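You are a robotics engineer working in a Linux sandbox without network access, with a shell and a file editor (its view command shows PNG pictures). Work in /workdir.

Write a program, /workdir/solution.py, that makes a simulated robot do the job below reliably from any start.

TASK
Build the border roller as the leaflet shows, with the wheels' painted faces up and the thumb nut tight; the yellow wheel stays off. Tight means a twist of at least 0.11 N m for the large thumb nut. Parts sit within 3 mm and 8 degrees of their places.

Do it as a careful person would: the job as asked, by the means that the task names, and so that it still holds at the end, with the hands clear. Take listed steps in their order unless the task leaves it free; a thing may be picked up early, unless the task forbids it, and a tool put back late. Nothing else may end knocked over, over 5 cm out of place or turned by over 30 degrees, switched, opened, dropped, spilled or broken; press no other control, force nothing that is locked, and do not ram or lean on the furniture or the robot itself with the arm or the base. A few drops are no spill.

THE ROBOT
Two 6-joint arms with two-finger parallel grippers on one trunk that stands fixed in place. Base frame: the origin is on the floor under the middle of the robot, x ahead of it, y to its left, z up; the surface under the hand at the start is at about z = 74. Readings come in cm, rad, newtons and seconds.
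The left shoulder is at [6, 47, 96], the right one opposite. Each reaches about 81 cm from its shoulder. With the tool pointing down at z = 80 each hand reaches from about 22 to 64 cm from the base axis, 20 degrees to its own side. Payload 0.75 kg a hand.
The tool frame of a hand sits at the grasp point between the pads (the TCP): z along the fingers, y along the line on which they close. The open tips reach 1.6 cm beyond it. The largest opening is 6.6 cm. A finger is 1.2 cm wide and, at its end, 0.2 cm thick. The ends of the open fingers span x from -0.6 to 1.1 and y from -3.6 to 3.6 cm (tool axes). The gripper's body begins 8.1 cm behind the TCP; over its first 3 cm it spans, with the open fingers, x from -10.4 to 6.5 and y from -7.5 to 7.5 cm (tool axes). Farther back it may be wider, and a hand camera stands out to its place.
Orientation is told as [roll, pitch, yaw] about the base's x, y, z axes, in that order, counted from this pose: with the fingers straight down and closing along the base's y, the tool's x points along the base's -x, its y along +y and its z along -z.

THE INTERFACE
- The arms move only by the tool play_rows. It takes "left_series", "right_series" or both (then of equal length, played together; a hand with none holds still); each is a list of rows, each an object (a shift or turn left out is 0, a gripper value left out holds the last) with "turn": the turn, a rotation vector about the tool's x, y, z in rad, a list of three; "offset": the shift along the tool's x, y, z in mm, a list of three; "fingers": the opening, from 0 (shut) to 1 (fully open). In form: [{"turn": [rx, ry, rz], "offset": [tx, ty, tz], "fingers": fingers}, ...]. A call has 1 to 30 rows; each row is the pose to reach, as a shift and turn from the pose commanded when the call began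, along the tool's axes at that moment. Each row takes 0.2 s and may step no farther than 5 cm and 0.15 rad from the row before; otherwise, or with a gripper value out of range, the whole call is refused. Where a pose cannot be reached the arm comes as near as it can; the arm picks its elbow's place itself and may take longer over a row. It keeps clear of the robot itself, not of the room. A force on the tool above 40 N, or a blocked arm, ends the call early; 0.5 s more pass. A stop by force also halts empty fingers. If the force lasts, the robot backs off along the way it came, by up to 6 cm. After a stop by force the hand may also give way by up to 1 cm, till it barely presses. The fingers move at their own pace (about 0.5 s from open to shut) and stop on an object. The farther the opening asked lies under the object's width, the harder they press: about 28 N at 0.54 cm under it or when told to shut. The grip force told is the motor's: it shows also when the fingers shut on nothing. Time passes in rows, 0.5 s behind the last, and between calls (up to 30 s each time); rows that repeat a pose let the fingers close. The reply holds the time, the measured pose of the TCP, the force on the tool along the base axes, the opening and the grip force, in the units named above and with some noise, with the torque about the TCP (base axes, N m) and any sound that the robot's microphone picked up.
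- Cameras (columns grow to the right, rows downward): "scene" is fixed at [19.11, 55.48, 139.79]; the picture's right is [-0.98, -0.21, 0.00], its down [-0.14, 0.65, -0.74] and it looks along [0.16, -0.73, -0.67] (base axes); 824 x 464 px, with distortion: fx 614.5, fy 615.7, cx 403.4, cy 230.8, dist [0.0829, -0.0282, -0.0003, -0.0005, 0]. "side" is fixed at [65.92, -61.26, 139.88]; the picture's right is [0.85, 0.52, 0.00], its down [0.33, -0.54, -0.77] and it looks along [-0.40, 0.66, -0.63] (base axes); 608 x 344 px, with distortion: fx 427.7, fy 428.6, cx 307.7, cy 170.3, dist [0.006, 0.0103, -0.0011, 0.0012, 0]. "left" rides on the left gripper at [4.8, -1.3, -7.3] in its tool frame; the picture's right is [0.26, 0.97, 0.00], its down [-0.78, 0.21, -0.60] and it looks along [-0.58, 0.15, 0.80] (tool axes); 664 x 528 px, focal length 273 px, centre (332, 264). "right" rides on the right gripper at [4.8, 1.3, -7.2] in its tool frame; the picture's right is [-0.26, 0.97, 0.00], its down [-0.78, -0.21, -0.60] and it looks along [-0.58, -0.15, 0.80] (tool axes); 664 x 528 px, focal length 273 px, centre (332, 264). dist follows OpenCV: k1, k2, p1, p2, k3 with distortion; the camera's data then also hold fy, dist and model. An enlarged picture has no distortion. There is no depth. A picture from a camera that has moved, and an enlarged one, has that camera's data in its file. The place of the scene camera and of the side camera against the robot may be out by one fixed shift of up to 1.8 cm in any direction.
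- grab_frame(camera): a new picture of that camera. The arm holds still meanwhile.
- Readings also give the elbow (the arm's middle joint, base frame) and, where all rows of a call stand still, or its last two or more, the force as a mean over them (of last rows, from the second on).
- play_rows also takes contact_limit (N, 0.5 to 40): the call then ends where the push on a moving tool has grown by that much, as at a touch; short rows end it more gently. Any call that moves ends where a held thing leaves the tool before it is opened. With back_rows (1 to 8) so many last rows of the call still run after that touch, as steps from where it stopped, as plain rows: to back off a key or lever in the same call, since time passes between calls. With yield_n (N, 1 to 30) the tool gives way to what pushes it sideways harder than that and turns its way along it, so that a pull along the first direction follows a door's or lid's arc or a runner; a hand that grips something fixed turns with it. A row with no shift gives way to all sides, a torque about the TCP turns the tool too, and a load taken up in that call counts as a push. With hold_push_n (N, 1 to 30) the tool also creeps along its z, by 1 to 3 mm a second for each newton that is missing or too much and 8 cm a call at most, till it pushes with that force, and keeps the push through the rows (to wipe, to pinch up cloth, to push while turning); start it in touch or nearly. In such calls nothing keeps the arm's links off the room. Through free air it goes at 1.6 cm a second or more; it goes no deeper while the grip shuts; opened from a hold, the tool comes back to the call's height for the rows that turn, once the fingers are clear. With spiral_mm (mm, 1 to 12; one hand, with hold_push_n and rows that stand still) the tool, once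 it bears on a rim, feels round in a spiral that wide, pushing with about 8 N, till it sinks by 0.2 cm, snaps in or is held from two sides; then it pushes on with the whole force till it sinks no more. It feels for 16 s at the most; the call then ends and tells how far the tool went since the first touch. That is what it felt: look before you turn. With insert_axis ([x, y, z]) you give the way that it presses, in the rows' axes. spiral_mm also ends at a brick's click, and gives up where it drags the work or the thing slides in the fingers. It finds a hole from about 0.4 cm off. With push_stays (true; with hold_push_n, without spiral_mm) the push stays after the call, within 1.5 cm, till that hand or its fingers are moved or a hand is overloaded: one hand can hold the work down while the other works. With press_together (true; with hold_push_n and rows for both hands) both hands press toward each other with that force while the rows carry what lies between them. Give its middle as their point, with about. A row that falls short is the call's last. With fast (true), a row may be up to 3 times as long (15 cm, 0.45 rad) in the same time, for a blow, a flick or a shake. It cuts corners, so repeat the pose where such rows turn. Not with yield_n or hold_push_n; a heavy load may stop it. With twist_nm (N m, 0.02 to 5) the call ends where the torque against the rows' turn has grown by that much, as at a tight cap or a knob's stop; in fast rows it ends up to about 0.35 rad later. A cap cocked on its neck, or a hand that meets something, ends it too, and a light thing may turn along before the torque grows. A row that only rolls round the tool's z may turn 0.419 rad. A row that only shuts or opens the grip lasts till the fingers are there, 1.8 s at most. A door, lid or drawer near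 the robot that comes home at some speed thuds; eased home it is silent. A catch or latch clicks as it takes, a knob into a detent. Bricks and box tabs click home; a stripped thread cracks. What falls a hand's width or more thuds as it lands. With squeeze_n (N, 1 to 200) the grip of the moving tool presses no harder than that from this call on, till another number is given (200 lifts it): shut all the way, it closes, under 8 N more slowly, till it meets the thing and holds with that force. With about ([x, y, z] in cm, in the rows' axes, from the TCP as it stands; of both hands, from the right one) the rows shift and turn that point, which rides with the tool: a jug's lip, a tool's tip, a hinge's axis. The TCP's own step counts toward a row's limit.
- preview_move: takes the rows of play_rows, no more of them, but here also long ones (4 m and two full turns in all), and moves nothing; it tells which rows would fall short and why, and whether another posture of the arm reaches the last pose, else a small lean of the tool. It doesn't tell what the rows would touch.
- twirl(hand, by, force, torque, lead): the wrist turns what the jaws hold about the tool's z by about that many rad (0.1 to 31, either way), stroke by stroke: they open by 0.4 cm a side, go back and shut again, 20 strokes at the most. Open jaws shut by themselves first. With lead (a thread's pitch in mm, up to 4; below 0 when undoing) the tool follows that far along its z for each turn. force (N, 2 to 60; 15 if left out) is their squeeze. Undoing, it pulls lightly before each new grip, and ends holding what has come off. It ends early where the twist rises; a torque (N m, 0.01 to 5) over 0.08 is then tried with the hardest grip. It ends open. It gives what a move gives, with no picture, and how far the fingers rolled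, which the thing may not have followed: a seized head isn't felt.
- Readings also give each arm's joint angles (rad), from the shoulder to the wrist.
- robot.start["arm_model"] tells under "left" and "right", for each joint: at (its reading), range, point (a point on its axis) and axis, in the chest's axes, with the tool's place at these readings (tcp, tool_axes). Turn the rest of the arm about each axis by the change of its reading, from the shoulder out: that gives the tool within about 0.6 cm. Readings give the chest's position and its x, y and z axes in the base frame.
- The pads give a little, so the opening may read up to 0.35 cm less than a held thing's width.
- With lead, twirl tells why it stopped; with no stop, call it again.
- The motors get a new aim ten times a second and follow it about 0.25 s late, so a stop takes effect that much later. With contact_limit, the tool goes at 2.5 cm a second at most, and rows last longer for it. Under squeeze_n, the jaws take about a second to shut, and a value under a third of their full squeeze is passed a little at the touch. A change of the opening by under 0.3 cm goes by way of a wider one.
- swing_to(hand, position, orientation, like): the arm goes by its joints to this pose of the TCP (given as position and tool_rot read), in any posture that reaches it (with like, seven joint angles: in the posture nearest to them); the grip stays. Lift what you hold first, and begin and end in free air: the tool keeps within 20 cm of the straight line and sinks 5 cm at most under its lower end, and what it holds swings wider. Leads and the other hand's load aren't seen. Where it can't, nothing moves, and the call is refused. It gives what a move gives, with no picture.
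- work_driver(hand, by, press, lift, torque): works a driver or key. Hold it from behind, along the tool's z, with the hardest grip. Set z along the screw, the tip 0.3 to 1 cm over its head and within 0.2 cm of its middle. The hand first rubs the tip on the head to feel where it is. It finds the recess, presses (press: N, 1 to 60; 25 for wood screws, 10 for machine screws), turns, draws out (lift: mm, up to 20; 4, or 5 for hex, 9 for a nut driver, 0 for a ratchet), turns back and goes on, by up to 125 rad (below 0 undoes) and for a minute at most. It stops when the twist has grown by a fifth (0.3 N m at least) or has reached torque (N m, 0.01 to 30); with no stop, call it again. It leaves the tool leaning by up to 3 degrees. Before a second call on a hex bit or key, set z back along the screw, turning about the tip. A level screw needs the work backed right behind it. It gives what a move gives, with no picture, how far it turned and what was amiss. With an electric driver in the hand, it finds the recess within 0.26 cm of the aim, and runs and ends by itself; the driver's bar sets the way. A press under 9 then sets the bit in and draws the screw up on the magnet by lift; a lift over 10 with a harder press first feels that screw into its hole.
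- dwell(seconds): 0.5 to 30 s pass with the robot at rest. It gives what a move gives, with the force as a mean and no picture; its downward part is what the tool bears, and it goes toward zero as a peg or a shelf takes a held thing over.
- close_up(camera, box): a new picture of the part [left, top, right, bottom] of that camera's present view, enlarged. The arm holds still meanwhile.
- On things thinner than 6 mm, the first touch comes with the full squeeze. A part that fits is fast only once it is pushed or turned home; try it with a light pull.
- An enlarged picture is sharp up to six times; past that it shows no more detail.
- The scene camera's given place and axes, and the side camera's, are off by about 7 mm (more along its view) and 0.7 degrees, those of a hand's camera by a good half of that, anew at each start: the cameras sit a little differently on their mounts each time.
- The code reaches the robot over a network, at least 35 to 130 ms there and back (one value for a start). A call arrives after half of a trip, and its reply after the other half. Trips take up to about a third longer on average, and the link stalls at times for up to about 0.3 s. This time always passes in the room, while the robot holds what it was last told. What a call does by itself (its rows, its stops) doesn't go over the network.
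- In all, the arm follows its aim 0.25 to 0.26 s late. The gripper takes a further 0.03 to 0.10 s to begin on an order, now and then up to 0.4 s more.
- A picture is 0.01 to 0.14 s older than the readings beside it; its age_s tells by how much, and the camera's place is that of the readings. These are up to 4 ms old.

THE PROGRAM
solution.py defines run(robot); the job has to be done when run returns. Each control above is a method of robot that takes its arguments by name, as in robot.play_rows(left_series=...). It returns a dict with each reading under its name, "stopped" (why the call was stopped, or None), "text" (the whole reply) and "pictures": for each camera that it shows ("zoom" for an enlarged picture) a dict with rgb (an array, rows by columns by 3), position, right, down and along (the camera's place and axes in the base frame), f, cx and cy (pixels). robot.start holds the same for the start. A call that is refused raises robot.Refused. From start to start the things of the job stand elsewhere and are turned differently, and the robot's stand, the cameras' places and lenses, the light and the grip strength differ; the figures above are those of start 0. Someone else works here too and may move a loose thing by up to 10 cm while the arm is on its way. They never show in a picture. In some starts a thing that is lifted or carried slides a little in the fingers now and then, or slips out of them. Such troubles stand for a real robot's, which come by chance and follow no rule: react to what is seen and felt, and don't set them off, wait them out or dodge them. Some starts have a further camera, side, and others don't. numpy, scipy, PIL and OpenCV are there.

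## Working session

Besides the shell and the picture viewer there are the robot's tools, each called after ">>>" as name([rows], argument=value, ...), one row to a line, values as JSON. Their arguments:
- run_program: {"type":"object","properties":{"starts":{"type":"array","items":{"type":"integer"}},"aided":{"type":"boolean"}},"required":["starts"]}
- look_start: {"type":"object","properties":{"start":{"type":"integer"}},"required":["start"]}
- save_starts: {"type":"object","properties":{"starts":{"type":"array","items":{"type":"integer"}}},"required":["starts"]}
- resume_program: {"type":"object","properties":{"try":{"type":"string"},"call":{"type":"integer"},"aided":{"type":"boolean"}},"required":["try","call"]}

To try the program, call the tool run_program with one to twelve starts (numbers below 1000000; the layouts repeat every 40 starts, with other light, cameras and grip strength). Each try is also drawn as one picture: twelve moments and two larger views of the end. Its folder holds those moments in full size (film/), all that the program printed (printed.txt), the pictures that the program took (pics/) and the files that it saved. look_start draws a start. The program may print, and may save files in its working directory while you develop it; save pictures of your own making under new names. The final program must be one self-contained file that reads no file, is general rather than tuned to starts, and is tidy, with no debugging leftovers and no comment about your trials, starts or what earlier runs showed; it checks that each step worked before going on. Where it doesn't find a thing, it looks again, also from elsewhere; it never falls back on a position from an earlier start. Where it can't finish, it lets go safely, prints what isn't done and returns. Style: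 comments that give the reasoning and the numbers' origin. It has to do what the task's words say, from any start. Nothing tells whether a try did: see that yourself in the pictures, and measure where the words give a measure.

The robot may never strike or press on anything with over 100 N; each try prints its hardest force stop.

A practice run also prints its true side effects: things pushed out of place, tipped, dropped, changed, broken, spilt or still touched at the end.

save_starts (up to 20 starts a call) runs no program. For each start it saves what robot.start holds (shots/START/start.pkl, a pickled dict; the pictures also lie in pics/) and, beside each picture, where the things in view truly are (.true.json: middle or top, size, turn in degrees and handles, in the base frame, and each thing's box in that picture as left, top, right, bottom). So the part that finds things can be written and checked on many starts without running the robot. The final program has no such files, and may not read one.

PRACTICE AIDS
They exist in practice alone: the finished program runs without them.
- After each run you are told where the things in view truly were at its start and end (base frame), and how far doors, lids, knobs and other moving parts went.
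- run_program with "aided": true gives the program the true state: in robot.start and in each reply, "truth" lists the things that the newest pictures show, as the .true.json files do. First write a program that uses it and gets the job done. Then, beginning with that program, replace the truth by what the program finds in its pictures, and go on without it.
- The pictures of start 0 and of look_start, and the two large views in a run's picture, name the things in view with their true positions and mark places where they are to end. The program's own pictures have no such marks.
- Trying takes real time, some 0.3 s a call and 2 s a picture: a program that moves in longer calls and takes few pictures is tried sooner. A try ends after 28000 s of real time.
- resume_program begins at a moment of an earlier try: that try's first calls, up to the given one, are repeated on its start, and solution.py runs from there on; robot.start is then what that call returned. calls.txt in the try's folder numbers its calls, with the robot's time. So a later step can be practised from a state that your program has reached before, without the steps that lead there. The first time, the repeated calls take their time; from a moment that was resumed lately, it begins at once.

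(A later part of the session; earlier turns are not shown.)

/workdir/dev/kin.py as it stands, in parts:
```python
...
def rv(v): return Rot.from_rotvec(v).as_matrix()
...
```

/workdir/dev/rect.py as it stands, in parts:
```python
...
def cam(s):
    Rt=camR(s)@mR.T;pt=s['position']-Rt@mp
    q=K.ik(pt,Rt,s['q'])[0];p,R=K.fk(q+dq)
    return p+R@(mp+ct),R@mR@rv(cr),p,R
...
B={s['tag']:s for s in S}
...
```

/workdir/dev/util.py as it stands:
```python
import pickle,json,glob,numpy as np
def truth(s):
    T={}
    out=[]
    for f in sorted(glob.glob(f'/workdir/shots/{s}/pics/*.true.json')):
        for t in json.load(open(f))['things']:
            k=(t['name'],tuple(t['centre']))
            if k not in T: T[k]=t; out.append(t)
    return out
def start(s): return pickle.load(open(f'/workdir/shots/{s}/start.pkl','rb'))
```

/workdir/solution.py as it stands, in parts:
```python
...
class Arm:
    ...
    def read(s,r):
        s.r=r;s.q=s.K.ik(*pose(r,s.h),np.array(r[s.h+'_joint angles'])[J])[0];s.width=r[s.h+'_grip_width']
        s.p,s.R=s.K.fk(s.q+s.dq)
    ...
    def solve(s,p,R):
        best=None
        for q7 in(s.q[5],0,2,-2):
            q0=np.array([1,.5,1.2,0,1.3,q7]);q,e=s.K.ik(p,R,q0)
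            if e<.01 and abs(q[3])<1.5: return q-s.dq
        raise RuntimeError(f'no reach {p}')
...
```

View /workdir/dev/m.png

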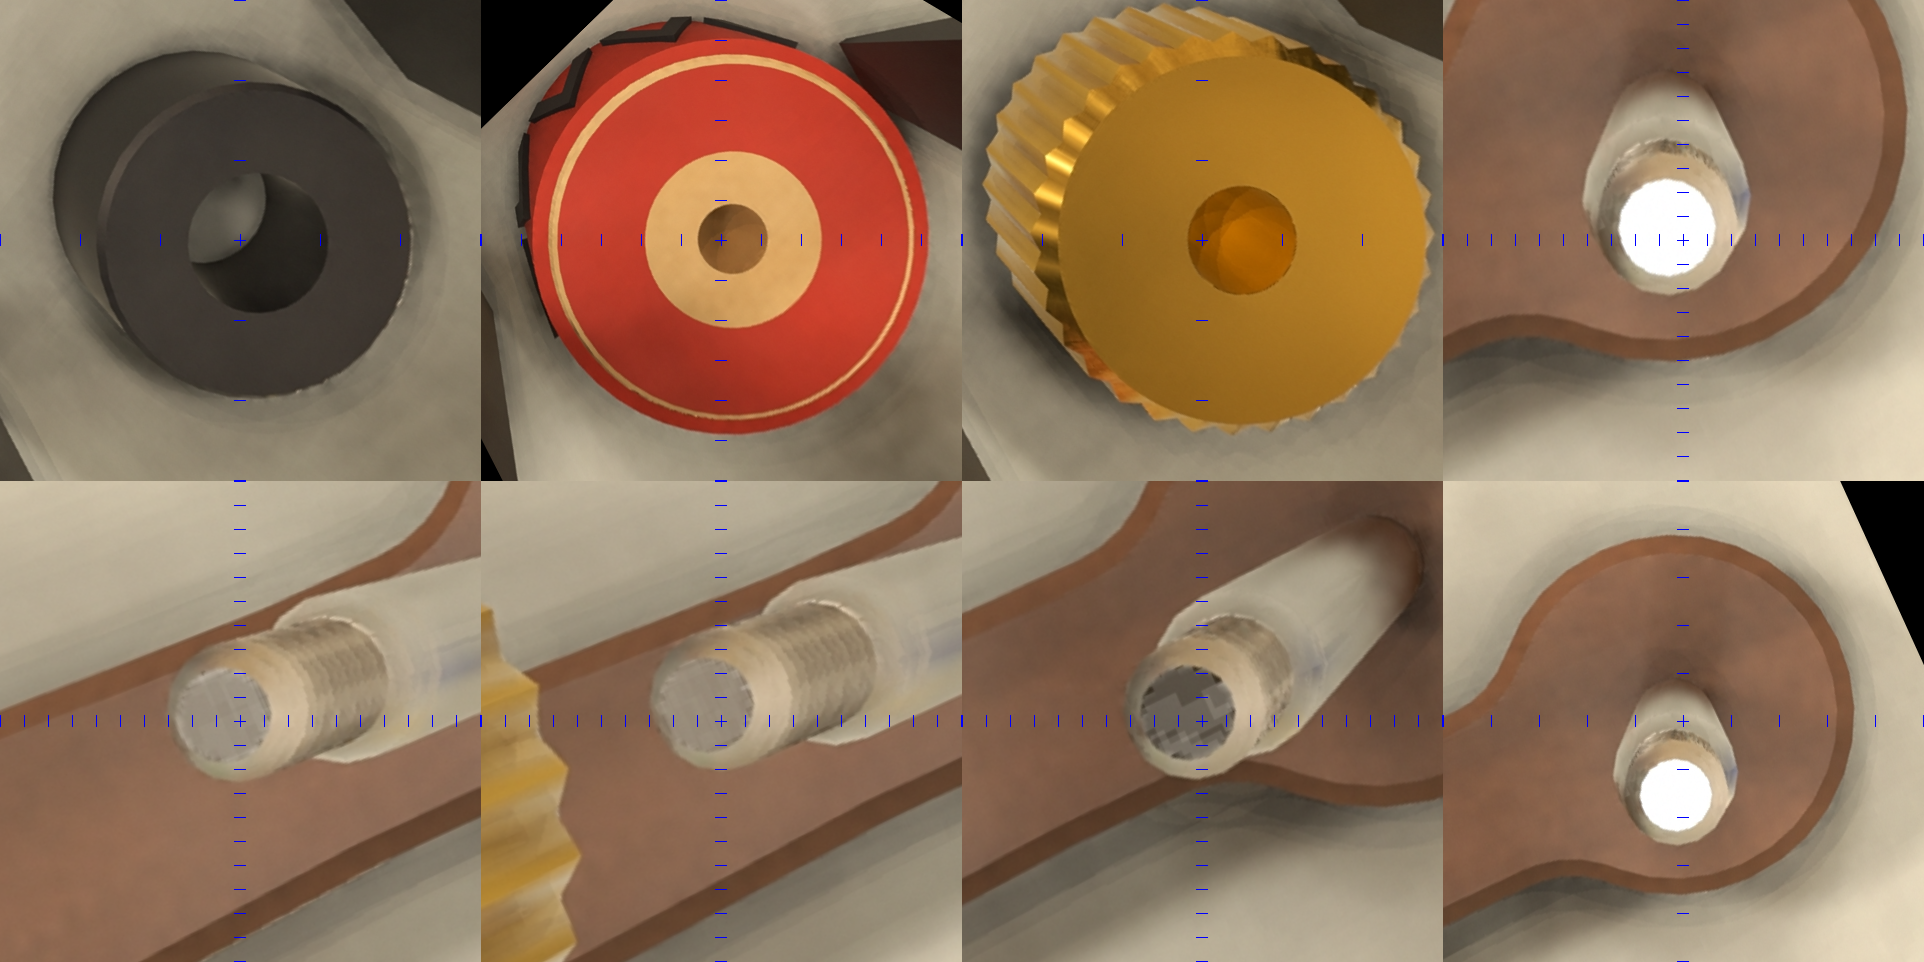

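```bash
cd /workdir; cat > dev/t1.py <<'E'
from rect import *
from scipy.optimize import least_squares
from scipy import ndimage as ndi
def proj(s,c,R,P):
    d=(P-c)@R;return np.stack([s['cx']+s['f']*d[...,0]/d[...,2],s['cy']+s['f']*d[...,1]/d[...,2]],-1)
def fit(s,X,radii):
    c,R,p,Rt=cam(s);img=cv2.GaussianBlur(s['rgb'].astype('f4'),(0,0),1)
    a=np.linspace(0,2*np.pi,72,endpoint=False);U=np.stack([np.cos(a),np.sin(a),0*a],1)
    X=np.array(X,float);w=np.zeros(3)
    for span in(.4,.25,.1,.04):
        pts=[]
        for r in radii:
            t=np.linspace(-span,span,41)
            uv=proj(s,c,R,X+(U@rv(w).T)[:,None]*(r+t)[None,:,None]).astype('f4')
            pr=cv2.remap(img,uv[...,0],uv[...,1],cv2.INTER_LINEAR);g=np.linalg.norm(np.gradient(pr,axis=1),axis=2)
            k=g.argmax(1);pts.append(uv[np.arange(72),k])
        def res(x):
            n=rv([x[3],x[4],0])[:,2];o=[]
            for r,u in zip(radii,pts):
                d=np.c_[(u-[s['cx'],s['cy']])/s['f'],np.ones(len(u))]@R.T
                P=c+d*((x[:3]-c)@n/(d@n))[:,None];o.append(np.linalg.norm(P-x[:3],axis=1)-r)
            return np.r_[np.concatenate(o),(x[2]-X[2])*(3 if span>.2 else 0),x[3:]*(10 if span>.2 else .01)]
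        o=least_squares(res,np.r_[X,w[:2]],loss='cauchy',f_scale=span/8);X=o.x[:3];w=np.r_[o.x[3:],0]
    return X,w*57.3,Rt.T@(X-p),np.median(np.abs(o.fun)),[np.median(f) for f in o.fun[:-3].reshape(len(radii),-1)]
for n,X,radii in[('wheel',[27.8,8.5,75.6],[1.1,.435]),('nut',[31.3,17.8,75.4],[1.15,.34]),('spacer',[38.2,7,74.8],[.44])]:
    for t in('hover','low','grip'):
        r=fit(B[n+'_'+t],X,radii);print(n,t,(r[0]-X)*10,*r[1:])
    s=B[n+'_held'];c,R,p,Rt=cam(s);r=fit(s,p+Rt@r[2],radii);print('held',*r)
E
cd dev; python3 t1.py
```

```text
wheel hover [1.256 0.207 0.229] [-0.124  0.144  0.   ] [-0.171  0.317  3.869] 0.002888752012340845 [np.float64(-3.49665380804387e-05), np.float64(0.0008049318346282364)]
wheel low [1.393 0.197 0.094] [-0.157 -0.29   0.   ] [0.032 0.146 0.128] 0.0033389408701138823 [np.float64(-0.00016997531192020077), np.float64(0.0006815519458608088)]
wheel grip [ 0.064 -1.165  0.222] [-0.249 -0.017  0.   ] [ 0.036 -0.023  0.102] 0.003451153189541978 [np.float64(-0.00032028411361129105), np.float64(0.00019798769450013465)]
held [27.501  9.003 80.63 ] [1.668 1.13  0.   ] [ 0.036 -0.022  0.102] 0.0035440630323846922 [np.float64(0.00023142556188959773), np.float64(-1.4984137055612523e-05)]
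nut hover [-0.854  2.266  7.292] [-0.43  -1.562  0.   ] [0.221 0.215 3.755] 0.016230686576400588 [np.float64(0.00024712045341024336), np.float64(-0.021628430768228568)]
nut low [2.362 0.09  0.2  ] [0.316 0.097 0.   ] [0.021 0.119 0.364] 0.0018634998581876783 [np.float64(0.0002596512550161467), np.float64(0.0007143176996937395)]
nut grip [ 1.482 -1.268  0.094] [0.065 0.455 0.   ] [ 0.004 -0.017  0.288] 0.0017478351762130195 [np.float64(0.00021454868809778205), np.float64(-0.00035955971950174526)]
held [31.098 18.235 81.007] [1.693 1.743 0.   ] [ 0.003 -0.017  0.289] 0.0018417031888475766 [np.float64(0.00046407752956301174), np.float64(-0.000392847605521357)]
spacer hover [ 1.658 -0.555 -1.289] [-0.485 -0.653  0.   ] [-0.222  0.103  4.816] 0.0033019467697605887 [np.float64(-0.00021753316970923864)]
spacer low [-43.428  33.79   73.278] [-0.005 -0.01   0.   ] [ 5.375 -1.212 -6.432] 0.02012456768860682 [np.float64(-0.0215485277260882)]
spacer grip [-0.759 -0.388 -2.666] [ -6.06  -13.499   0.   ] [ 0.065 -0.123  1.18 ] 0.00412148259830486 [np.float64(0.0005589795567610134)]
held [37.277  8.059 79.58 ] [0.004 4.597 0.   ] [ 0.384 -0.146  0.637] 0.009686191097510566 [np.float64(0.001278974209637046)]
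```

```bash
mkdir -p /workdir/src; cd /workdir; cat > src/a_base.py <<'E'
"""Builds the border roller: spacer, blue, spacer, green, spacer, red wheel, thumb nut.

Lengths are in cm and angles in rad, in the base frame, unless a comment says otherwise.
"""
import cv2
import numpy as np
from scipy import ndimage
from scipy.optimize import least_squares
from scipy.spatial.transform import Rotation

TABLE = 74.0
UP = np.array([0.0, 0.0, 1.0])
TOOL_DOWN = np.diag([-1.0, 1.0, -1.0])   # the tool's axes at roll = pitch = yaw = 0
JOINTS = [0, 1, 3, 4, 5, 6]              # the third joint reading is a dummy
OPENING = 6.6
FINGER_TIP = 1.6                         # how far the tips reach beyond the TCP


class Trouble(Exception):
    """A step did not work and trying again will not help."""


def rot(vector):
    return Rotation.from_rotvec(vector).as_matrix()


def rot_vector(matrix):
    return Rotation.from_matrix(matrix).as_rotvec()


def wrap(angle):
    return (angle + np.pi) % (2 * np.pi) - np.pi


def heading(angle):
    return np.array([np.cos(angle), np.sin(angle), 0.0])


def at(xy, height):
    """The point at that height above the table."""
    return np.array([xy[0], xy[1], TABLE + height])


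def flat_distance(a, b):
    return float(np.hypot(a[0] - b[0], a[1] - b[1]))


def attitude(yaw, lean=0.0):
    """Tool axes with the jaws closing level, the hand camera facing the heading `yaw`,
    and the fingers leaning towards that heading."""
    c, s, cl, sl = np.cos(yaw), np.sin(yaw), np.cos(lean), np.sin(lean)
    return np.array([[-c * cl, -s, c * sl], [-s * cl, c, s * sl], [-sl, 0.0, -cl]])


# ---------------------------------------------------------------- the arms

class Chain:
    """One arm's kinematics, from robot.start["arm_model"]."""

    def __init__(self, start, side):
        model = start["arm_model"][side]
        chest_axes = np.array(start["chest axes"], float).T
        chest = np.array(start["chest position"], float)
        self.home = np.array(model["at"])[JOINTS]
        self.limits = np.array(model["range"])[JOINTS]
        self.points = np.array(model["point"])[JOINTS] @ chest_axes.T + chest
        self.axes = np.array(model["axis"])[JOINTS] @ chest_axes.T
        self.axes /= np.linalg.norm(self.axes, axis=1)[:, None]
        self.tcp = chest_axes @ np.array(model["tcp"]) + chest
        self.tool = Rotation.from_matrix(chest_axes @ np.array(model["tool_axes"]).T).as_matrix()

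    def _links(self, q):
        turns = rot(self.axes * (q - self.home)[:, None])
        R, t, points, axes = np.eye(3), np.zeros(3), [], []
        for point, axis, turn in zip(self.points, self.axes, turns):
            points.append(R @ point + t)
            axes.append(R @ axis)
            t = t + R @ (point - turn @ point)
            R = R @ turn
        return R @ self.tcp + t, R @ self.tool, np.array(points), np.array(axes)

    def forward(self, q):
        return self._links(q)[:2]

    def inverse(self, p, R, q):
        """Joint angles near q for the pose, and the error left (cm; turns count with the
        20 cm from wrist to TCP)."""
        for _ in range(60):
            now_p, now_R, points, axes = self._links(q)
            error = np.r_[p - now_p, 20 * rot_vector(R @ now_R.T)]
            if np.linalg.norm(error) < 1e-4:
                break
            jac = np.vstack([np.cross(axes, now_p - points).T, 20 * axes.T])
            step = np.linalg.solve(jac.T @ jac + 0.05 * np.eye(6), jac.T @ error)
            q = np.clip(q + step * min(1, 0.3 / np.abs(step).max()), *self.limits.T)
        return q, np.linalg.norm(error)


class Arm:
    """An arm with its hand camera. p and R are the tool's true pose: the readings, put
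    right by `errors` (six joint offsets, the camera's shift and its turn on the mount)."""

    # Shoulder and elbow rest about this far (rad) below their command.
    SAG = np.array([0, 0.025, 0.008, 0, 0, 0])

    def __init__(self, robot, side):
        self.robot, self.side = robot, side
        self.sign = 1 if side == "left" else -1
        self.chain = Chain(robot.start, side)
        self.shoulder = self.chain.points[1]
        self.errors = np.zeros(12)
        self._take(robot.start)
        self.command = self.q - self.SAG
        self.picture = robot.start["pictures"][side]
        p, R = self.chain.forward(self.q)
        self.mount_p = R.T @ (self.picture["position"] - p)
        self.mount_R = R.T @ camera_axes(self.picture)

    def _take(self, reply):
        """The pose is read finer than the joints are, so the joints are found from it."""
        self.reply = reply
        p = np.array(reply[self.side + "_position"], float)
        R = Rotation.from_euler("xyz", reply[self.side + "_tool_rot"]).as_matrix() @ TOOL_DOWN
        self.q = self.chain.inverse(p, R, np.array(reply[self.side + "_joint angles"])[JOINTS])[0]
        self.width = reply[self.side + "_grip_width"]

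    @property
    def p(self):
        return self.chain.forward(self.q + self.errors[:6])[0]

    @property
    def R(self):
        return self.chain.forward(self.q + self.errors[:6])[1]

    def camera_pose(self, q, errors=None):
        errors = self.errors if errors is None else errors
        p, R = self.chain.forward(q + errors[:6])
        return p + R @ (self.mount_p + errors[6:9]), R @ self.mount_R @ rot(errors[9:])

    def outward(self, p):
        """The heading from the shoulder to p."""
        return np.arctan2(p[1] - self.shoulder[1], p[0] - self.shoulder[0])

    def joints_for(self, p, R):
        """Joint readings at which the tool truly has this pose, elbow up."""
        out = self.outward(p - 20 * R[:, 2])
        roll = wrap(np.arctan2(-R[0, 1], R[1, 1]) - out)
        seed = np.array([-self.sign * out, 0.5, 1.2, 0, 1.3, self.sign * roll])
        q, error = self.chain.inverse(p, R, np.clip(seed, *self.chain.limits.T))
        if error > 0.05:
            raise Trouble(f"the {self.side} arm cannot reach {np.round(p, 1)}")
        return q - self.errors[:6]

    def anchor(self):
        """Rows count from the commanded pose, which is not told: command a known one.
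        For free air only."""
        p, R = self.chain.forward(self.q - self.SAG)
        rpy = Rotation.from_matrix(R @ TOOL_DOWN).as_euler("xyz")
        self.command = self.q - self.SAG
        self._take(self.robot.swing_to(hand=self.side, position=p.tolist(), orientation=rpy.tolist()))

    def play(self, path, opening=None, **options):
        """Command the joint vectors in `path`, a row each. Returns why it stopped, or None."""
        for first in range(0, len(path), 20):
            part = path[first:first + 20]
            base_p, base_R = self.chain.forward(self.command)
            rows = []
            for q in part:
                p, R = self.chain.forward(q)
                rows.append({"offset": (10 * base_R.T @ (p - base_p)).tolist(),
                             "turn": rot_vector(base_R.T @ R).tolist()})
                if opening is not None:
                    rows[-1]["fingers"] = float(min(1, opening / OPENING))
            self._take(self.robot.play_rows(**{self.side + "_series": rows}, **options))
            self.command = part[-1]
            if self.reply["stopped"]:
                self.command = self.q - self.SAG
                return self.reply["stopped"]
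        return None

    def travel(self, p, R, opening=None):
        """A move through free air along a straight line in joint space, good to 1.5 cm."""
        goal = self.joints_for(p, R) - self.SAG
        shares = np.linspace(0, 1, 41)
        poses = [self.chain.forward(self.command + s * (goal - self.command)) for s in shares]
        # Rows stay well under the limits of 5 cm and 0.15 rad.
        rows = np.cumsum([0] + [max(np.linalg.norm(b[0] - a[0]) / 3.5,
                                    np.linalg.norm(rot_vector(b[1] @ a[1].T)) / 0.13) + 1e-6
                                for a, b in zip(poses, poses[1:])])
        marks = np.interp(np.linspace(0, rows[-1], int(rows[-1]) + 2)[1:], rows, shares)
        return self.play([self.command + s * (goal - self.command) for s in marks] + [goal], opening)

    def look(self, centre=None, radius=3.0):
        """A picture of the hand camera, enlarged to a ball round `centre` if that is given."""
        if centre is None:
            return View(self.robot.grab_frame(camera=self.side)["pictures"][self.side], self)
        c, R = self.camera_pose(self.q)
        x, y, z = (centre - c) @ R
        pic = self.picture
        rows, columns = pic["rgb"].shape[:2]
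        z = max(z, 1.0)
        u, v = pic["cx"] + pic["f"] * x / z, pic["cy"] + pic["f"] * y / z
        # Off its axis the wide lens stretches a ball by 1 / cos of the angle.
        half = min(pic["f"] * radius * np.linalg.norm([x, y, z]) / z ** 2, rows / 2)
        u, v = np.clip(u, half, columns - half), np.clip(v, half, rows - half)
        box = [int(u - half), int(v - half), int(u + half), int(v + half)]
        return View(self.robot.close_up(camera=self.side, box=box)["pictures"]["zoom"], self)


def camera_axes(picture):
    axes = np.array([picture["right"], picture["down"], picture["along"]], float).T
    return Rotation.from_matrix(axes).as_matrix()


class View:
    """A picture of a hand camera, with the joint readings at which it was taken."""

    def __init__(self, picture, arm):
        self.arm = arm
        self.rgb = np.asarray(picture["rgb"], np.float32)
        self.f, self.middle = picture["f"], np.array([picture["cx"], picture["cy"]])
        R = camera_axes(picture) @ arm.mount_R.T
        self.q = arm.chain.inverse(picture["position"] - R @ arm.mount_p, R, arm.q)[0]
        self.update()

    def update(self):
        self.c, self.R = self.arm.camera_pose(self.q)
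        self.tool_p, self.tool_R = self.arm.chain.forward(self.q + self.arm.errors[:6])

    def project(self, points, pose=None):
        c, R = pose or (self.c, self.R)
        local = (points - c) @ R
        return self.middle + self.f * local[..., :2] / np.maximum(local[..., 2:], 1e-3)

    def rays(self, pixels):
        flat = (pixels - self.middle) / self.f
        return np.concatenate([flat, np.ones_like(flat[..., :1])], -1) @ self.R.T

    def on_level(self, pixel, z):
        ray = self.rays(pixel)
        return self.c + ray * (z - self.c[2]) / ray[2]

    def sample(self, points, image=None):
        """The colours at a 2-d array of points; black outside the picture."""
        pixels = self.project(points).astype(np.float32)
        return cv2.remap(self.rgb if image is None else image, pixels, None, cv2.INTER_LINEAR)


# Survey poses of the left hand (x, y, height above the table, yaw, lean), mirrored for the
# right. Together they see all that the arms reach, and they differ enough in every joint to
# tell the joint offsets apart. The tips stay 5 cm above the axle and the neighbours' things.
SURVEY = [(32, 20, 30, 0.0, -0.35), (46, 22, 28, 0.0, -0.3), (42, 12, 21, 1.6, -0.15),
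          (36, 3, 20, -0.3, 0.15), (28, 20, 20, -1.0, 0.0), (46, 12, 20, -2.0, -0.2),
          (44, 8, 19, -3.0, -0.35)]
E
cat > dev/exp5.py <<'E'
import pickle
def run(robot):
    arms=[Arm(robot,s) for s in('left','right')]
    def park(a):
        p=at((27,a.sign*30),32);a.travel(p,attitude(a.outward(p)),OPENING)
    for a in arms: a.anchor()
    for a in arms[::-1]: park(a)
    out=[]
    for a in arms:
        for x,y,h,yaw,lean in SURVEY:
            s=a.travel(at((x,a.sign*y),h),attitude(a.sign*yaw,lean))
            if s: print('STOP',s)
            p=robot.grab_frame(camera=a.side)['pictures'][a.side]
            out.append((a.side,a.q,p))
        park(a)
    pickle.dump((robot.start,out),open('survey.pkl','wb'))
E
python3 - <<'E'
import sys;sys.path.insert(0,'/workdir/dev')
from util import *
exec(open('/workdir/src/a_base.py').read())
class Rb: start=start(3)
for s in('left','right'):
    a=Arm(Rb,s);print(a.mount_p,a.q)
    for x,y,h,yaw,lean in SURVEY: print(np.round(a.joints_for(at((x,a.sign*y),h),attitude(a.sign*yaw,lean)),2))
print(np.abs(attitude(.3,.2)-rot([0,0,.3])@rot([0,-.2,0])@TOOL_DOWN).max())
E
cat src/a_base.py dev/exp5.py > solution.py
```

```text
[ 4.82523791 -1.31286951 -7.30993189] [ 5.30503526e-01 -1.82162011e-01  1.68542666e+00  3.45294640e-04
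  1.64502764e+00  5.29085420e-01]
[0.69 0.23 1.38 0.23 1.8  0.71]
[0.5  0.63 0.79 0.16 1.98 0.54]
[0.73 0.46 1.3  0.11 1.28 2.3 ]
[ 1.01  0.57  1.14 -0.1   1.32  0.73]
[ 0.89  0.04  1.93 -0.    1.17 -0.11]
[ 0.79  0.73  0.87 -0.19  1.61 -1.21]
[ 0.91  0.58  1.2  -0.33  1.2  -2.  ]
[ 4.71007626  1.38565366 -7.16029337] [1.13182469e+00 7.38991763e-01 6.68370589e-01 1.97422921e-04
 1.75213629e+00 1.13045262e+00]
[0.69 0.23 1.38 0.23 1.8  0.71]
[0.5  0.64 0.78 0.16 1.98 0.54]
[0.73 0.46 1.3  0.11 1.28 2.3 ]
[ 1.01  0.57  1.14 -0.1   1.32  0.73]
[ 0.89  0.04  1.93 -0.    1.17 -0.11]
[ 0.79  0.73  0.87 -0.19  1.61 -1.21]
[ 0.91  0.58  1.2  -0.33  1.2  -2.  ]
1.1102230246251565e-16
```

```bash
cd /workdir; ls; cat src/a_base.py; cat dev/exp5.py
```

```text
dev
pics
runs
shots
solution.py
src
start0
"""Builds the border roller: spacer, blue, spacer, green, spacer, red wheel, thumb nut.

Lengths are in cm and angles in rad, in the base frame, unless a comment says otherwise.
"""
import cv2
import numpy as np
from scipy import ndimage
from scipy.optimize import least_squares
from scipy.spatial.transform import Rotation

TABLE = 74.0
UP = np.array([0.0, 0.0, 1.0])
TOOL_DOWN = np.diag([-1.0, 1.0, -1.0])   # the tool's axes at roll = pitch = yaw = 0
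JOINTS = [0, 1, 3, 4, 5, 6]              # the third joint reading is a dummy
OPENING = 6.6
FINGER_TIP = 1.6                         # how far the tips reach beyond the TCP


class Trouble(Exception):
    """A step did not work and trying again will not help."""


def rot(vector):
    return Rotation.from_rotvec(vector).as_matrix()


def rot_vector(matrix):
    return Rotation.from_matrix(matrix).as_rotvec()


def wrap(angle):
    return (angle + np.pi) % (2 * np.pi) - np.pi


def heading(angle):
    return np.array([np.cos(angle), np.sin(angle), 0.0])


def at(xy, height):
    """The point at that height above the table."""
    return np.array([xy[0], xy[1], TABLE + height])


def flat_distance(a, b):
    return float(np.hypot(a[0] - b[0], a[1] - b[1]))


def attitude(yaw, lean=0.0):
    """Tool axes with the jaws closing level, the hand camera facing the heading `yaw`,
    and the fingers leaning towards that heading."""
    c, s, cl, sl = np.cos(yaw), np.sin(yaw), np.cos(lean), np.sin(lean)
    return np.array([[-c * cl, -s, c * sl], [-s * cl, c, s * sl], [-sl, 0.0, -cl]])


# ---------------------------------------------------------------- the arms

class Chain:
    """One arm's kinematics, from robot.start["arm_model"]."""

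    def __init__(self, start, side):
        model = start["arm_model"][side]
        chest_axes = np.array(start["chest axes"], float).T
        chest = np.array(start["chest position"], float)
        self.home = np.array(model["at"])[JOINTS]
        self.limits = np.array(model["range"])[JOINTS]
        self.points = np.array(model["point"])[JOINTS] @ chest_axes.T + chest
        self.axes = np.array(model["axis"])[JOINTS] @ chest_axes.T
        self.axes /= np.linalg.norm(self.axes, axis=1)[:, None]
        self.tcp = chest_axes @ np.array(model["tcp"]) + chest
        self.tool = Rotation.from_matrix(chest_axes @ np.array(model["tool_axes"]).T).as_matrix()

    def _links(self, q):
        turns = rot(self.axes * (q - self.home)[:, None])
        R, t, points, axes = np.eye(3), np.zeros(3), [], []
        for point, axis, turn in zip(self.points, self.axes, turns):
            points.append(R @ point + t)
            axes.append(R @ axis)
            t = t + R @ (point - turn @ point)
            R = R @ turn
        return R @ self.tcp + t, R @ self.tool, np.array(points), np.array(axes)

    def forward(self, q):
        return self._links(q)[:2]

    def inverse(self, p, R, q):
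        """Joint angles near q for the pose, and the error left (cm; turns count with the
        20 cm from wrist to TCP)."""
        for _ in range(60):
            now_p, now_R, points, axes = self._links(q)
            error = np.r_[p - now_p, 20 * rot_vector(R @ now_R.T)]
            if np.linalg.norm(error) < 1e-4:
                break
            jac = np.vstack([np.cross(axes, now_p - points).T, 20 * axes.T])
            step = np.linalg.solve(jac.T @ jac + 0.05 * np.eye(6), jac.T @ error)
            q = np.clip(q + step * min(1, 0.3 / np.abs(step).max()), *self.limits.T)
        return q, np.linalg.norm(error)


class Arm:
    """An arm with its hand camera. p and R are the tool's true pose: the readings, put
    right by `errors` (six joint offsets, the camera's shift and its turn on the mount)."""

    # Shoulder and elbow rest about this far (rad) below their command.
    SAG = np.array([0, 0.025, 0.008, 0, 0, 0])

    def __init__(self, robot, side):
        self.robot, self.side = robot, side
        self.sign = 1 if side == "left" else -1
        self.chain = Chain(robot.start, side)
        self.shoulder = self.chain.points[1]
        self.errors = np.zeros(12)
        self._take(robot.start)
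        self.command = self.q - self.SAG
        self.picture = robot.start["pictures"][side]
        p, R = self.chain.forward(self.q)
        self.mount_p = R.T @ (self.picture["position"] - p)
        self.mount_R = R.T @ camera_axes(self.picture)

    def _take(self, reply):
        """The pose is read finer than the joints are, so the joints are found from it."""
        self.reply = reply
        p = np.array(reply[self.side + "_position"], float)
        R = Rotation.from_euler("xyz", reply[self.side + "_tool_rot"]).as_matrix() @ TOOL_DOWN
        self.q = self.chain.inverse(p, R, np.array(reply[self.side + "_joint angles"])[JOINTS])[0]
        self.width = reply[self.side + "_grip_width"]

    @property
    def p(self):
        return self.chain.forward(self.q + self.errors[:6])[0]

    @property
    def R(self):
        return self.chain.forward(self.q + self.errors[:6])[1]

    def camera_pose(self, q, errors=None):
        errors = self.errors if errors is None else errors
        p, R = self.chain.forward(q + errors[:6])
        return p + R @ (self.mount_p + errors[6:9]), R @ self.mount_R @ rot(errors[9:])

    def outward(self, p):
        """The heading from the shoulder to p."""
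        return np.arctan2(p[1] - self.shoulder[1], p[0] - self.shoulder[0])

    def joints_for(self, p, R):
        """Joint readings at which the tool truly has this pose, elbow up."""
        out = self.outward(p - 20 * R[:, 2])
        roll = wrap(np.arctan2(-R[0, 1], R[1, 1]) - out)
        seed = np.array([-self.sign * out, 0.5, 1.2, 0, 1.3, self.sign * roll])
        q, error = self.chain.inverse(p, R, np.clip(seed, *self.chain.limits.T))
        if error > 0.05:
            raise Trouble(f"the {self.side} arm cannot reach {np.round(p, 1)}")
        return q - self.errors[:6]

    def anchor(self):
        """Rows count from the commanded pose, which is not told: command a known one.
        For free air only."""
        p, R = self.chain.forward(self.q - self.SAG)
        rpy = Rotation.from_matrix(R @ TOOL_DOWN).as_euler("xyz")
        self.command = self.q - self.SAG
        self._take(self.robot.swing_to(hand=self.side, position=p.tolist(), orientation=rpy.tolist()))

    def play(self, path, opening=None, **options):
        """Command the joint vectors in `path`, a row each. Returns why it stopped, or None."""
        for first in range(0, len(path), 20):
            part = path[first:first + 20]
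            base_p, base_R = self.chain.forward(self.command)
            rows = []
            for q in part:
                p, R = self.chain.forward(q)
                rows.append({"offset": (10 * base_R.T @ (p - base_p)).tolist(),
                             "turn": rot_vector(base_R.T @ R).tolist()})
                if opening is not None:
                    rows[-1]["fingers"] = float(min(1, opening / OPENING))
            self._take(self.robot.play_rows(**{self.side + "_series": rows}, **options))
            self.command = part[-1]
            if self.reply["stopped"]:
                self.command = self.q - self.SAG
                return self.reply["stopped"]
        return None

    def travel(self, p, R, opening=None):
        """A move through free air along a straight line in joint space, good to 1.5 cm."""
        goal = self.joints_for(p, R) - self.SAG
        shares = np.linspace(0, 1, 41)
        poses = [self.chain.forward(self.command + s * (goal - self.command)) for s in shares]
        # Rows stay well under the limits of 5 cm and 0.15 rad.
        rows = np.cumsum([0] + [max(np.linalg.norm(b[0] - a[0]) / 3.5,
                                    np.linalg.norm(rot_vector(b[1] @ a[1].T)) / 0.13) + 1e-6
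                                for a, b in zip(poses, poses[1:])])
        marks = np.interp(np.linspace(0, rows[-1], int(rows[-1]) + 2)[1:], rows, shares)
        return self.play([self.command + s * (goal - self.command) for s in marks] + [goal], opening)

    def look(self, centre=None, radius=3.0):
        """A picture of the hand camera, enlarged to a ball round `centre` if that is given."""
        if centre is None:
            return View(self.robot.grab_frame(camera=self.side)["pictures"][self.side], self)
        c, R = self.camera_pose(self.q)
        x, y, z = (centre - c) @ R
        pic = self.picture
        rows, columns = pic["rgb"].shape[:2]
        z = max(z, 1.0)
        u, v = pic["cx"] + pic["f"] * x / z, pic["cy"] + pic["f"] * y / z
        # Off its axis the wide lens stretches a ball by 1 / cos of the angle.
        half = min(pic["f"] * radius * np.linalg.norm([x, y, z]) / z ** 2, rows / 2)
        u, v = np.clip(u, half, columns - half), np.clip(v, half, rows - half)
        box = [int(u - half), int(v - half), int(u + half), int(v + half)]
        return View(self.robot.close_up(camera=self.side, box=box)["pictures"]["zoom"], self)


def camera_axes(picture):
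    axes = np.array([picture["right"], picture["down"], picture["along"]], float).T
    return Rotation.from_matrix(axes).as_matrix()


class View:
    """A picture of a hand camera, with the joint readings at which it was taken."""

    def __init__(self, picture, arm):
        self.arm = arm
        self.rgb = np.asarray(picture["rgb"], np.float32)
        self.f, self.middle = picture["f"], np.array([picture["cx"], picture["cy"]])
        R = camera_axes(picture) @ arm.mount_R.T
        self.q = arm.chain.inverse(picture["position"] - R @ arm.mount_p, R, arm.q)[0]
        self.update()

    def update(self):
        self.c, self.R = self.arm.camera_pose(self.q)
        self.tool_p, self.tool_R = self.arm.chain.forward(self.q + self.arm.errors[:6])

    def project(self, points, pose=None):
        c, R = pose or (self.c, self.R)
        local = (points - c) @ R
        return self.middle + self.f * local[..., :2] / np.maximum(local[..., 2:], 1e-3)

    def rays(self, pixels):
        flat = (pixels - self.middle) / self.f
        return np.concatenate([flat, np.ones_like(flat[..., :1])], -1) @ self.R.T

    def on_level(self, pixel, z):
        ray = self.rays(pixel)
        return self.c + ray * (z - self.c[2]) / ray[2]

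    def sample(self, points, image=None):
        """The colours at a 2-d array of points; black outside the picture."""
        pixels = self.project(points).astype(np.float32)
        return cv2.remap(self.rgb if image is None else image, pixels, None, cv2.INTER_LINEAR)


# Survey poses of the left hand (x, y, height above the table, yaw, lean), mirrored for the
# right. Together they see all that the arms reach, and they differ enough in every joint to
# tell the joint offsets apart. The tips stay 5 cm above the axle and the neighbours' things.
SURVEY = [(32, 20, 30, 0.0, -0.35), (46, 22, 28, 0.0, -0.3), (42, 12, 21, 1.6, -0.15),
          (36, 3, 20, -0.3, 0.15), (28, 20, 20, -1.0, 0.0), (46, 12, 20, -2.0, -0.2),
          (44, 8, 19, -3.0, -0.35)]
import pickle
def run(robot):
    arms=[Arm(robot,s) for s in('left','right')]
    def park(a):
        p=at((27,a.sign*30),32);a.travel(p,attitude(a.outward(p)),OPENING)
    for a in arms: a.anchor()
    for a in arms[::-1]: park(a)
    out=[]
    for a in arms:
        for x,y,h,yaw,lean in SURVEY:
            s=a.travel(at((x,a.sign*y),h),attitude(a.sign*yaw,lean))
            if s: print('STOP',s)
            p=robot.grab_frame(camera=a.side)['pictures'][a.side]
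            out.append((a.side,a.q,p))
        park(a)
    pickle.dump((robot.start,out),open('survey.pkl','wb'))
```

```bash
cd /workdir; cat dev/arm0.py; cat dev/fit1.py; cat dev/rect.py; cat dev/util.py
```

```text
import pickle,time
np.set_printoptions(precision=2,suppress=True,linewidth=200)
def orient(yaw,lean=0.): return rv([0,0,yaw])@rv([0,-lean,0])@R0
def camR(p): return Rot.from_matrix(np.array([p['right'],p['down'],p['along']]).T).as_matrix()
class Arm:
    def __init__(s,robot,h,dq=np.zeros(6),ct=np.zeros(3),cr=np.zeros(3)):
        s.robot=robot;s.h=h;s.K=Kin(robot.start,h);s.dq=np.radians(dq);s.ct=np.array(ct)/10;s.cr=np.radians(cr)
        s.q=np.array(robot.start[h+'_joint angles'])[J];s.read(robot.start)
        p,R=pose(robot.start,h);c=robot.start['pictures'][h]
        s.mp=R.T@(c['position']-p);s.mR=R.T@camR(c);s.shots=[]
        s.qc=s.q.copy();s.sync()
    def sync(s):
        p,R=s.K.fk(s.q-[0,.02,.01,0,0,0])
        s.read(s.robot.swing_to(hand=s.h,position=p.tolist(),orientation=rpy(R).tolist()));s.qc=s.K.ik(p,R,s.q)[0]
    def read(s,r):
        s.r=r;s.q=s.K.ik(*pose(r,s.h),np.array(r[s.h+'_joint angles'])[J])[0];s.width=r[s.h+'_grip_width']
        s.p,s.R=s.K.fk(s.q+s.dq)
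    def radial(s,p): return np.arctan2(p[1]-s.K.pt[1][1],p[0]-s.K.pt[1][0])
    def solve(s,p,R):
        best=None
        for q7 in(s.q[5],0,2,-2):
            q0=np.array([1,.5,1.2,0,1.3,q7]);q,e=s.K.ik(p,R,q0)
            if e<.01 and abs(q[3])<1.5: return q-s.dq
        raise RuntimeError(f'no reach {p}')
    def rows(s,qs,fingers=None):
        pc,Rc=s.K.fk(s.qc);out=[]
        for q in qs:
            p,R=s.K.fk(q);row={'offset':(Rc.T@(p-pc)*10).tolist(),'turn':lg(Rc.T@R).tolist()}
            if fingers is not None: row['fingers']=fingers
            out.append(row)
        return out
    def play(s,qs,fingers=None,**kw):
        for i in range(0,len(qs),18):
            r=s.robot.play_rows(**{s.h+'_series':s.rows(qs[i:i+18],fingers)},**kw);s.qc=np.array(qs[i:i+18][-1]);s.read(r)
            if r['stopped']: print('STOP',r['stopped'])
    def travel(s,p,R,fingers=None):
        q=s.solve(p,R)-[0,.022,.012,0,0,0];d=q-s.qc
        n=int(max(np.linalg.norm(p-s.p)/3.5,np.abs(d).max()/.11,np.linalg.norm(lg(R@s.R.T))/.11))+1
        s.play([s.qc+d*i/n for i in range(1,n+1)]+[q],fingers)
    def step(s,p,R,speed=1.5,fingers=None,**kw):
        pc,Rc=s.K.fk(s.qc);d=p-s.p;w=lg(R@s.R.T)*.7
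        n=int(max(np.linalg.norm(d)/speed,np.linalg.norm(w)/.1))+1;qs=[];q=s.qc
        for i in range(1,n+1):
            q=s.K.ik(pc+d*i/n,rv(w*i/n)@Rc,q)[0];qs.append(q)
        s.play(qs,fingers,**kw)
    def descend(s,p,R,hs,log=True):
        for h in hs:
            if s.p[2]<p[2]+h-.1 and h!=hs[-1]: continue
            s.step(p+[0,0,h],R)
            if log: print('  h',h,'err mm',(s.p-p-[0,0,h])*10,'deg',lg(s.R@R.T)*57.3,s.r[s.h+'_ft_force'])
    def grip(s,f,**kw): s.play([s.qc]*2,f,**kw)
    def cam(s):
        return s.p+s.R@(s.mp+s.ct),s.R@s.mR@rv(s.cr)
    def shot(s,tag,X=None,rad=3):
        if X is None: p=s.robot.grab_frame(camera=s.h)['pictures'][s.h]
        else:
            c,R=s.cam();d=(X-c)@R;u=332+272.7*d[0]/d[2];v=264+272.7*d[1]/d[2];w=272.7*rad/d[2]
            p=s.robot.close_up(camera=s.h,box=[int(max(0,u-w*1.25)),int(max(0,v-w)),int(min(664,u+w*1.25)),int(min(528,v+w))])['pictures']['zoom']
        p=dict(p,tag=tag,h=s.h,width=s.width,q=s.q.copy());s.shots.append(p);return p
from pnp import *
np.set_printoptions(precision=2,suppress=True,linewidth=200)
D=pickle.load(open('/workdir/dev/pnp.pkl','rb'))
for s in (1,20,22):
  for h in('left','right'):
    d=[e for e in D if e[0]==s and e[1]==h]
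    if len(d)<5: continue
    K=Kin(start(s),h)
    Ls=list({tuple(X) for e in d for X,u in e[7]})
    def res(x,pr=True):
        r=[]
        for _,_,q,pt,Rt,c,R,pairs,_ in d:
            p0,R0_=K.fk(q);p1,R1=K.fk(q+x[:6])
            Dm=R1@R0_.T
            c2=p1+Dm@(c-p0)+Dm@Rt@x[6:9];R2=Dm@R@rv(x[9:12])
            P=dict(f=272.7*(1+x[12]),cx=332+x[13],cy=264+x[14])
            r+=[proj(P,X+x[15:].reshape(-1,3)[Ls.index(tuple(X))],R2,c2)-u for X,u in pairs]
        r=np.concatenate(r)
        return np.r_[r,x[:6]*2,x[6:9]*.5,x[9:12]*20,x[12]*300,x[13:15]*1,x[15:]*8] if pr else r
    o=least_squares(res,np.zeros(15+3*len(Ls)));x=o.x
    print(s,h,len(d),'rms',np.std(res(x,False)).round(2),'dq',x[:6]*57.3,'cam mm',x[6:9]*10,'deg',x[9:12]*57.3,x[12:15])
import sys;sys.path.insert(0,'/workdir/dev')
from kin import *;from util import *
import cv2
from PIL import Image
np.set_printoptions(precision=3,suppress=True,linewidth=200)
S=pickle.load(open('/workdir/runs/008_start22/shots.pkl','rb'))
st=start(22);K=Kin(st,'left')
def camR(p): return Rot.from_matrix(np.array([p['right'],p['down'],p['along']]).T).as_matrix()
p,R=pose(st,'left');c=st['pictures']['left'];mp=R.T@(c['position']-p);mR=R.T@camR(c)
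dq=np.radians([1.33,0.07,0.05,-3.08,-1.22,2.11]);ct=np.array([1.28,2.81,9.09])/10;cr=np.radians([-0.53,0.3,0.14])
def cam(s):
    Rt=camR(s)@mR.T;pt=s['position']-Rt@mp
    q=K.ik(pt,Rt,s['q'])[0];p,R=K.fk(q+dq)
    return p+R@(mp+ct),R@mR@rv(cr),p,R
def rect(s,X,half,n=500):
    c,R,_,_=cam(s);g=np.linspace(-half,half,n)
    P=np.stack(np.broadcast_arrays(X[0]+g[None],X[1]-g[:,None],X[2]),-1)
    d=(P-c)@R
    return cv2.remap(s['rgb'],(s['cx']+s['f']*d[...,0]/d[...,2]).astype('f4'),(s['cy']+s['f']*d[...,1]/d[...,2]).astype('f4'),cv2.INTER_LINEAR)
B={s['tag']:s for s in S}
if __name__=='__main__':
    print(mp,mR)
    for s in S: print(s['tag'],s['rgb'].shape,s['f'],s['cx'],s['cy'],s['width'],s['age_s'],cam(s)[2])
    ims=[]
    for t,X,hf in [('spacer_low',[38.2,7,74.8],1.5),('wheel_low',[27.8,8.5,75.6],3),('nut_low',[31.3,17.8,75.4],1.5),('spacer_pinz1',[38.7,-1.1,84.3],1),('spacer_pinz0',[38.7,-1.1,84.3],1),('nut_pinz0',[38.7,-1.1,84.3],1),('nut_pinz1',[38.7,-1.1,84.3],1),('spacer_pinz1',[38.7,-1.1,75.8],2.5)]:
        im=rect(B[t],np.array(X),hf,481)
        st_=.5 if hf>1 else .1
        for k in np.arange(-6,6.01,st_):
            u=int(round(240+240*k/hf))
            if 0<=u<481: im[234:246,u]=(0,0,255);im[u,234:246]=(0,0,255)
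        ims.append(im)
    Image.fromarray(np.vstack([np.hstack(ims[:4]),np.hstack(ims[4:])])).save('/workdir/dev/m.png')
import pickle,json,glob,numpy as np
def truth(s):
    T={}
    out=[]
    for f in sorted(glob.glob(f'/workdir/shots/{s}/pics/*.true.json')):
        for t in json.load(open(f))['things']:
            k=(t['name'],tuple(t['centre']))
            if k not in T: T[k]=t; out.append(t)
    return out
def start(s): return pickle.load(open(f'/workdir/shots/{s}/start.pkl','rb'))
```

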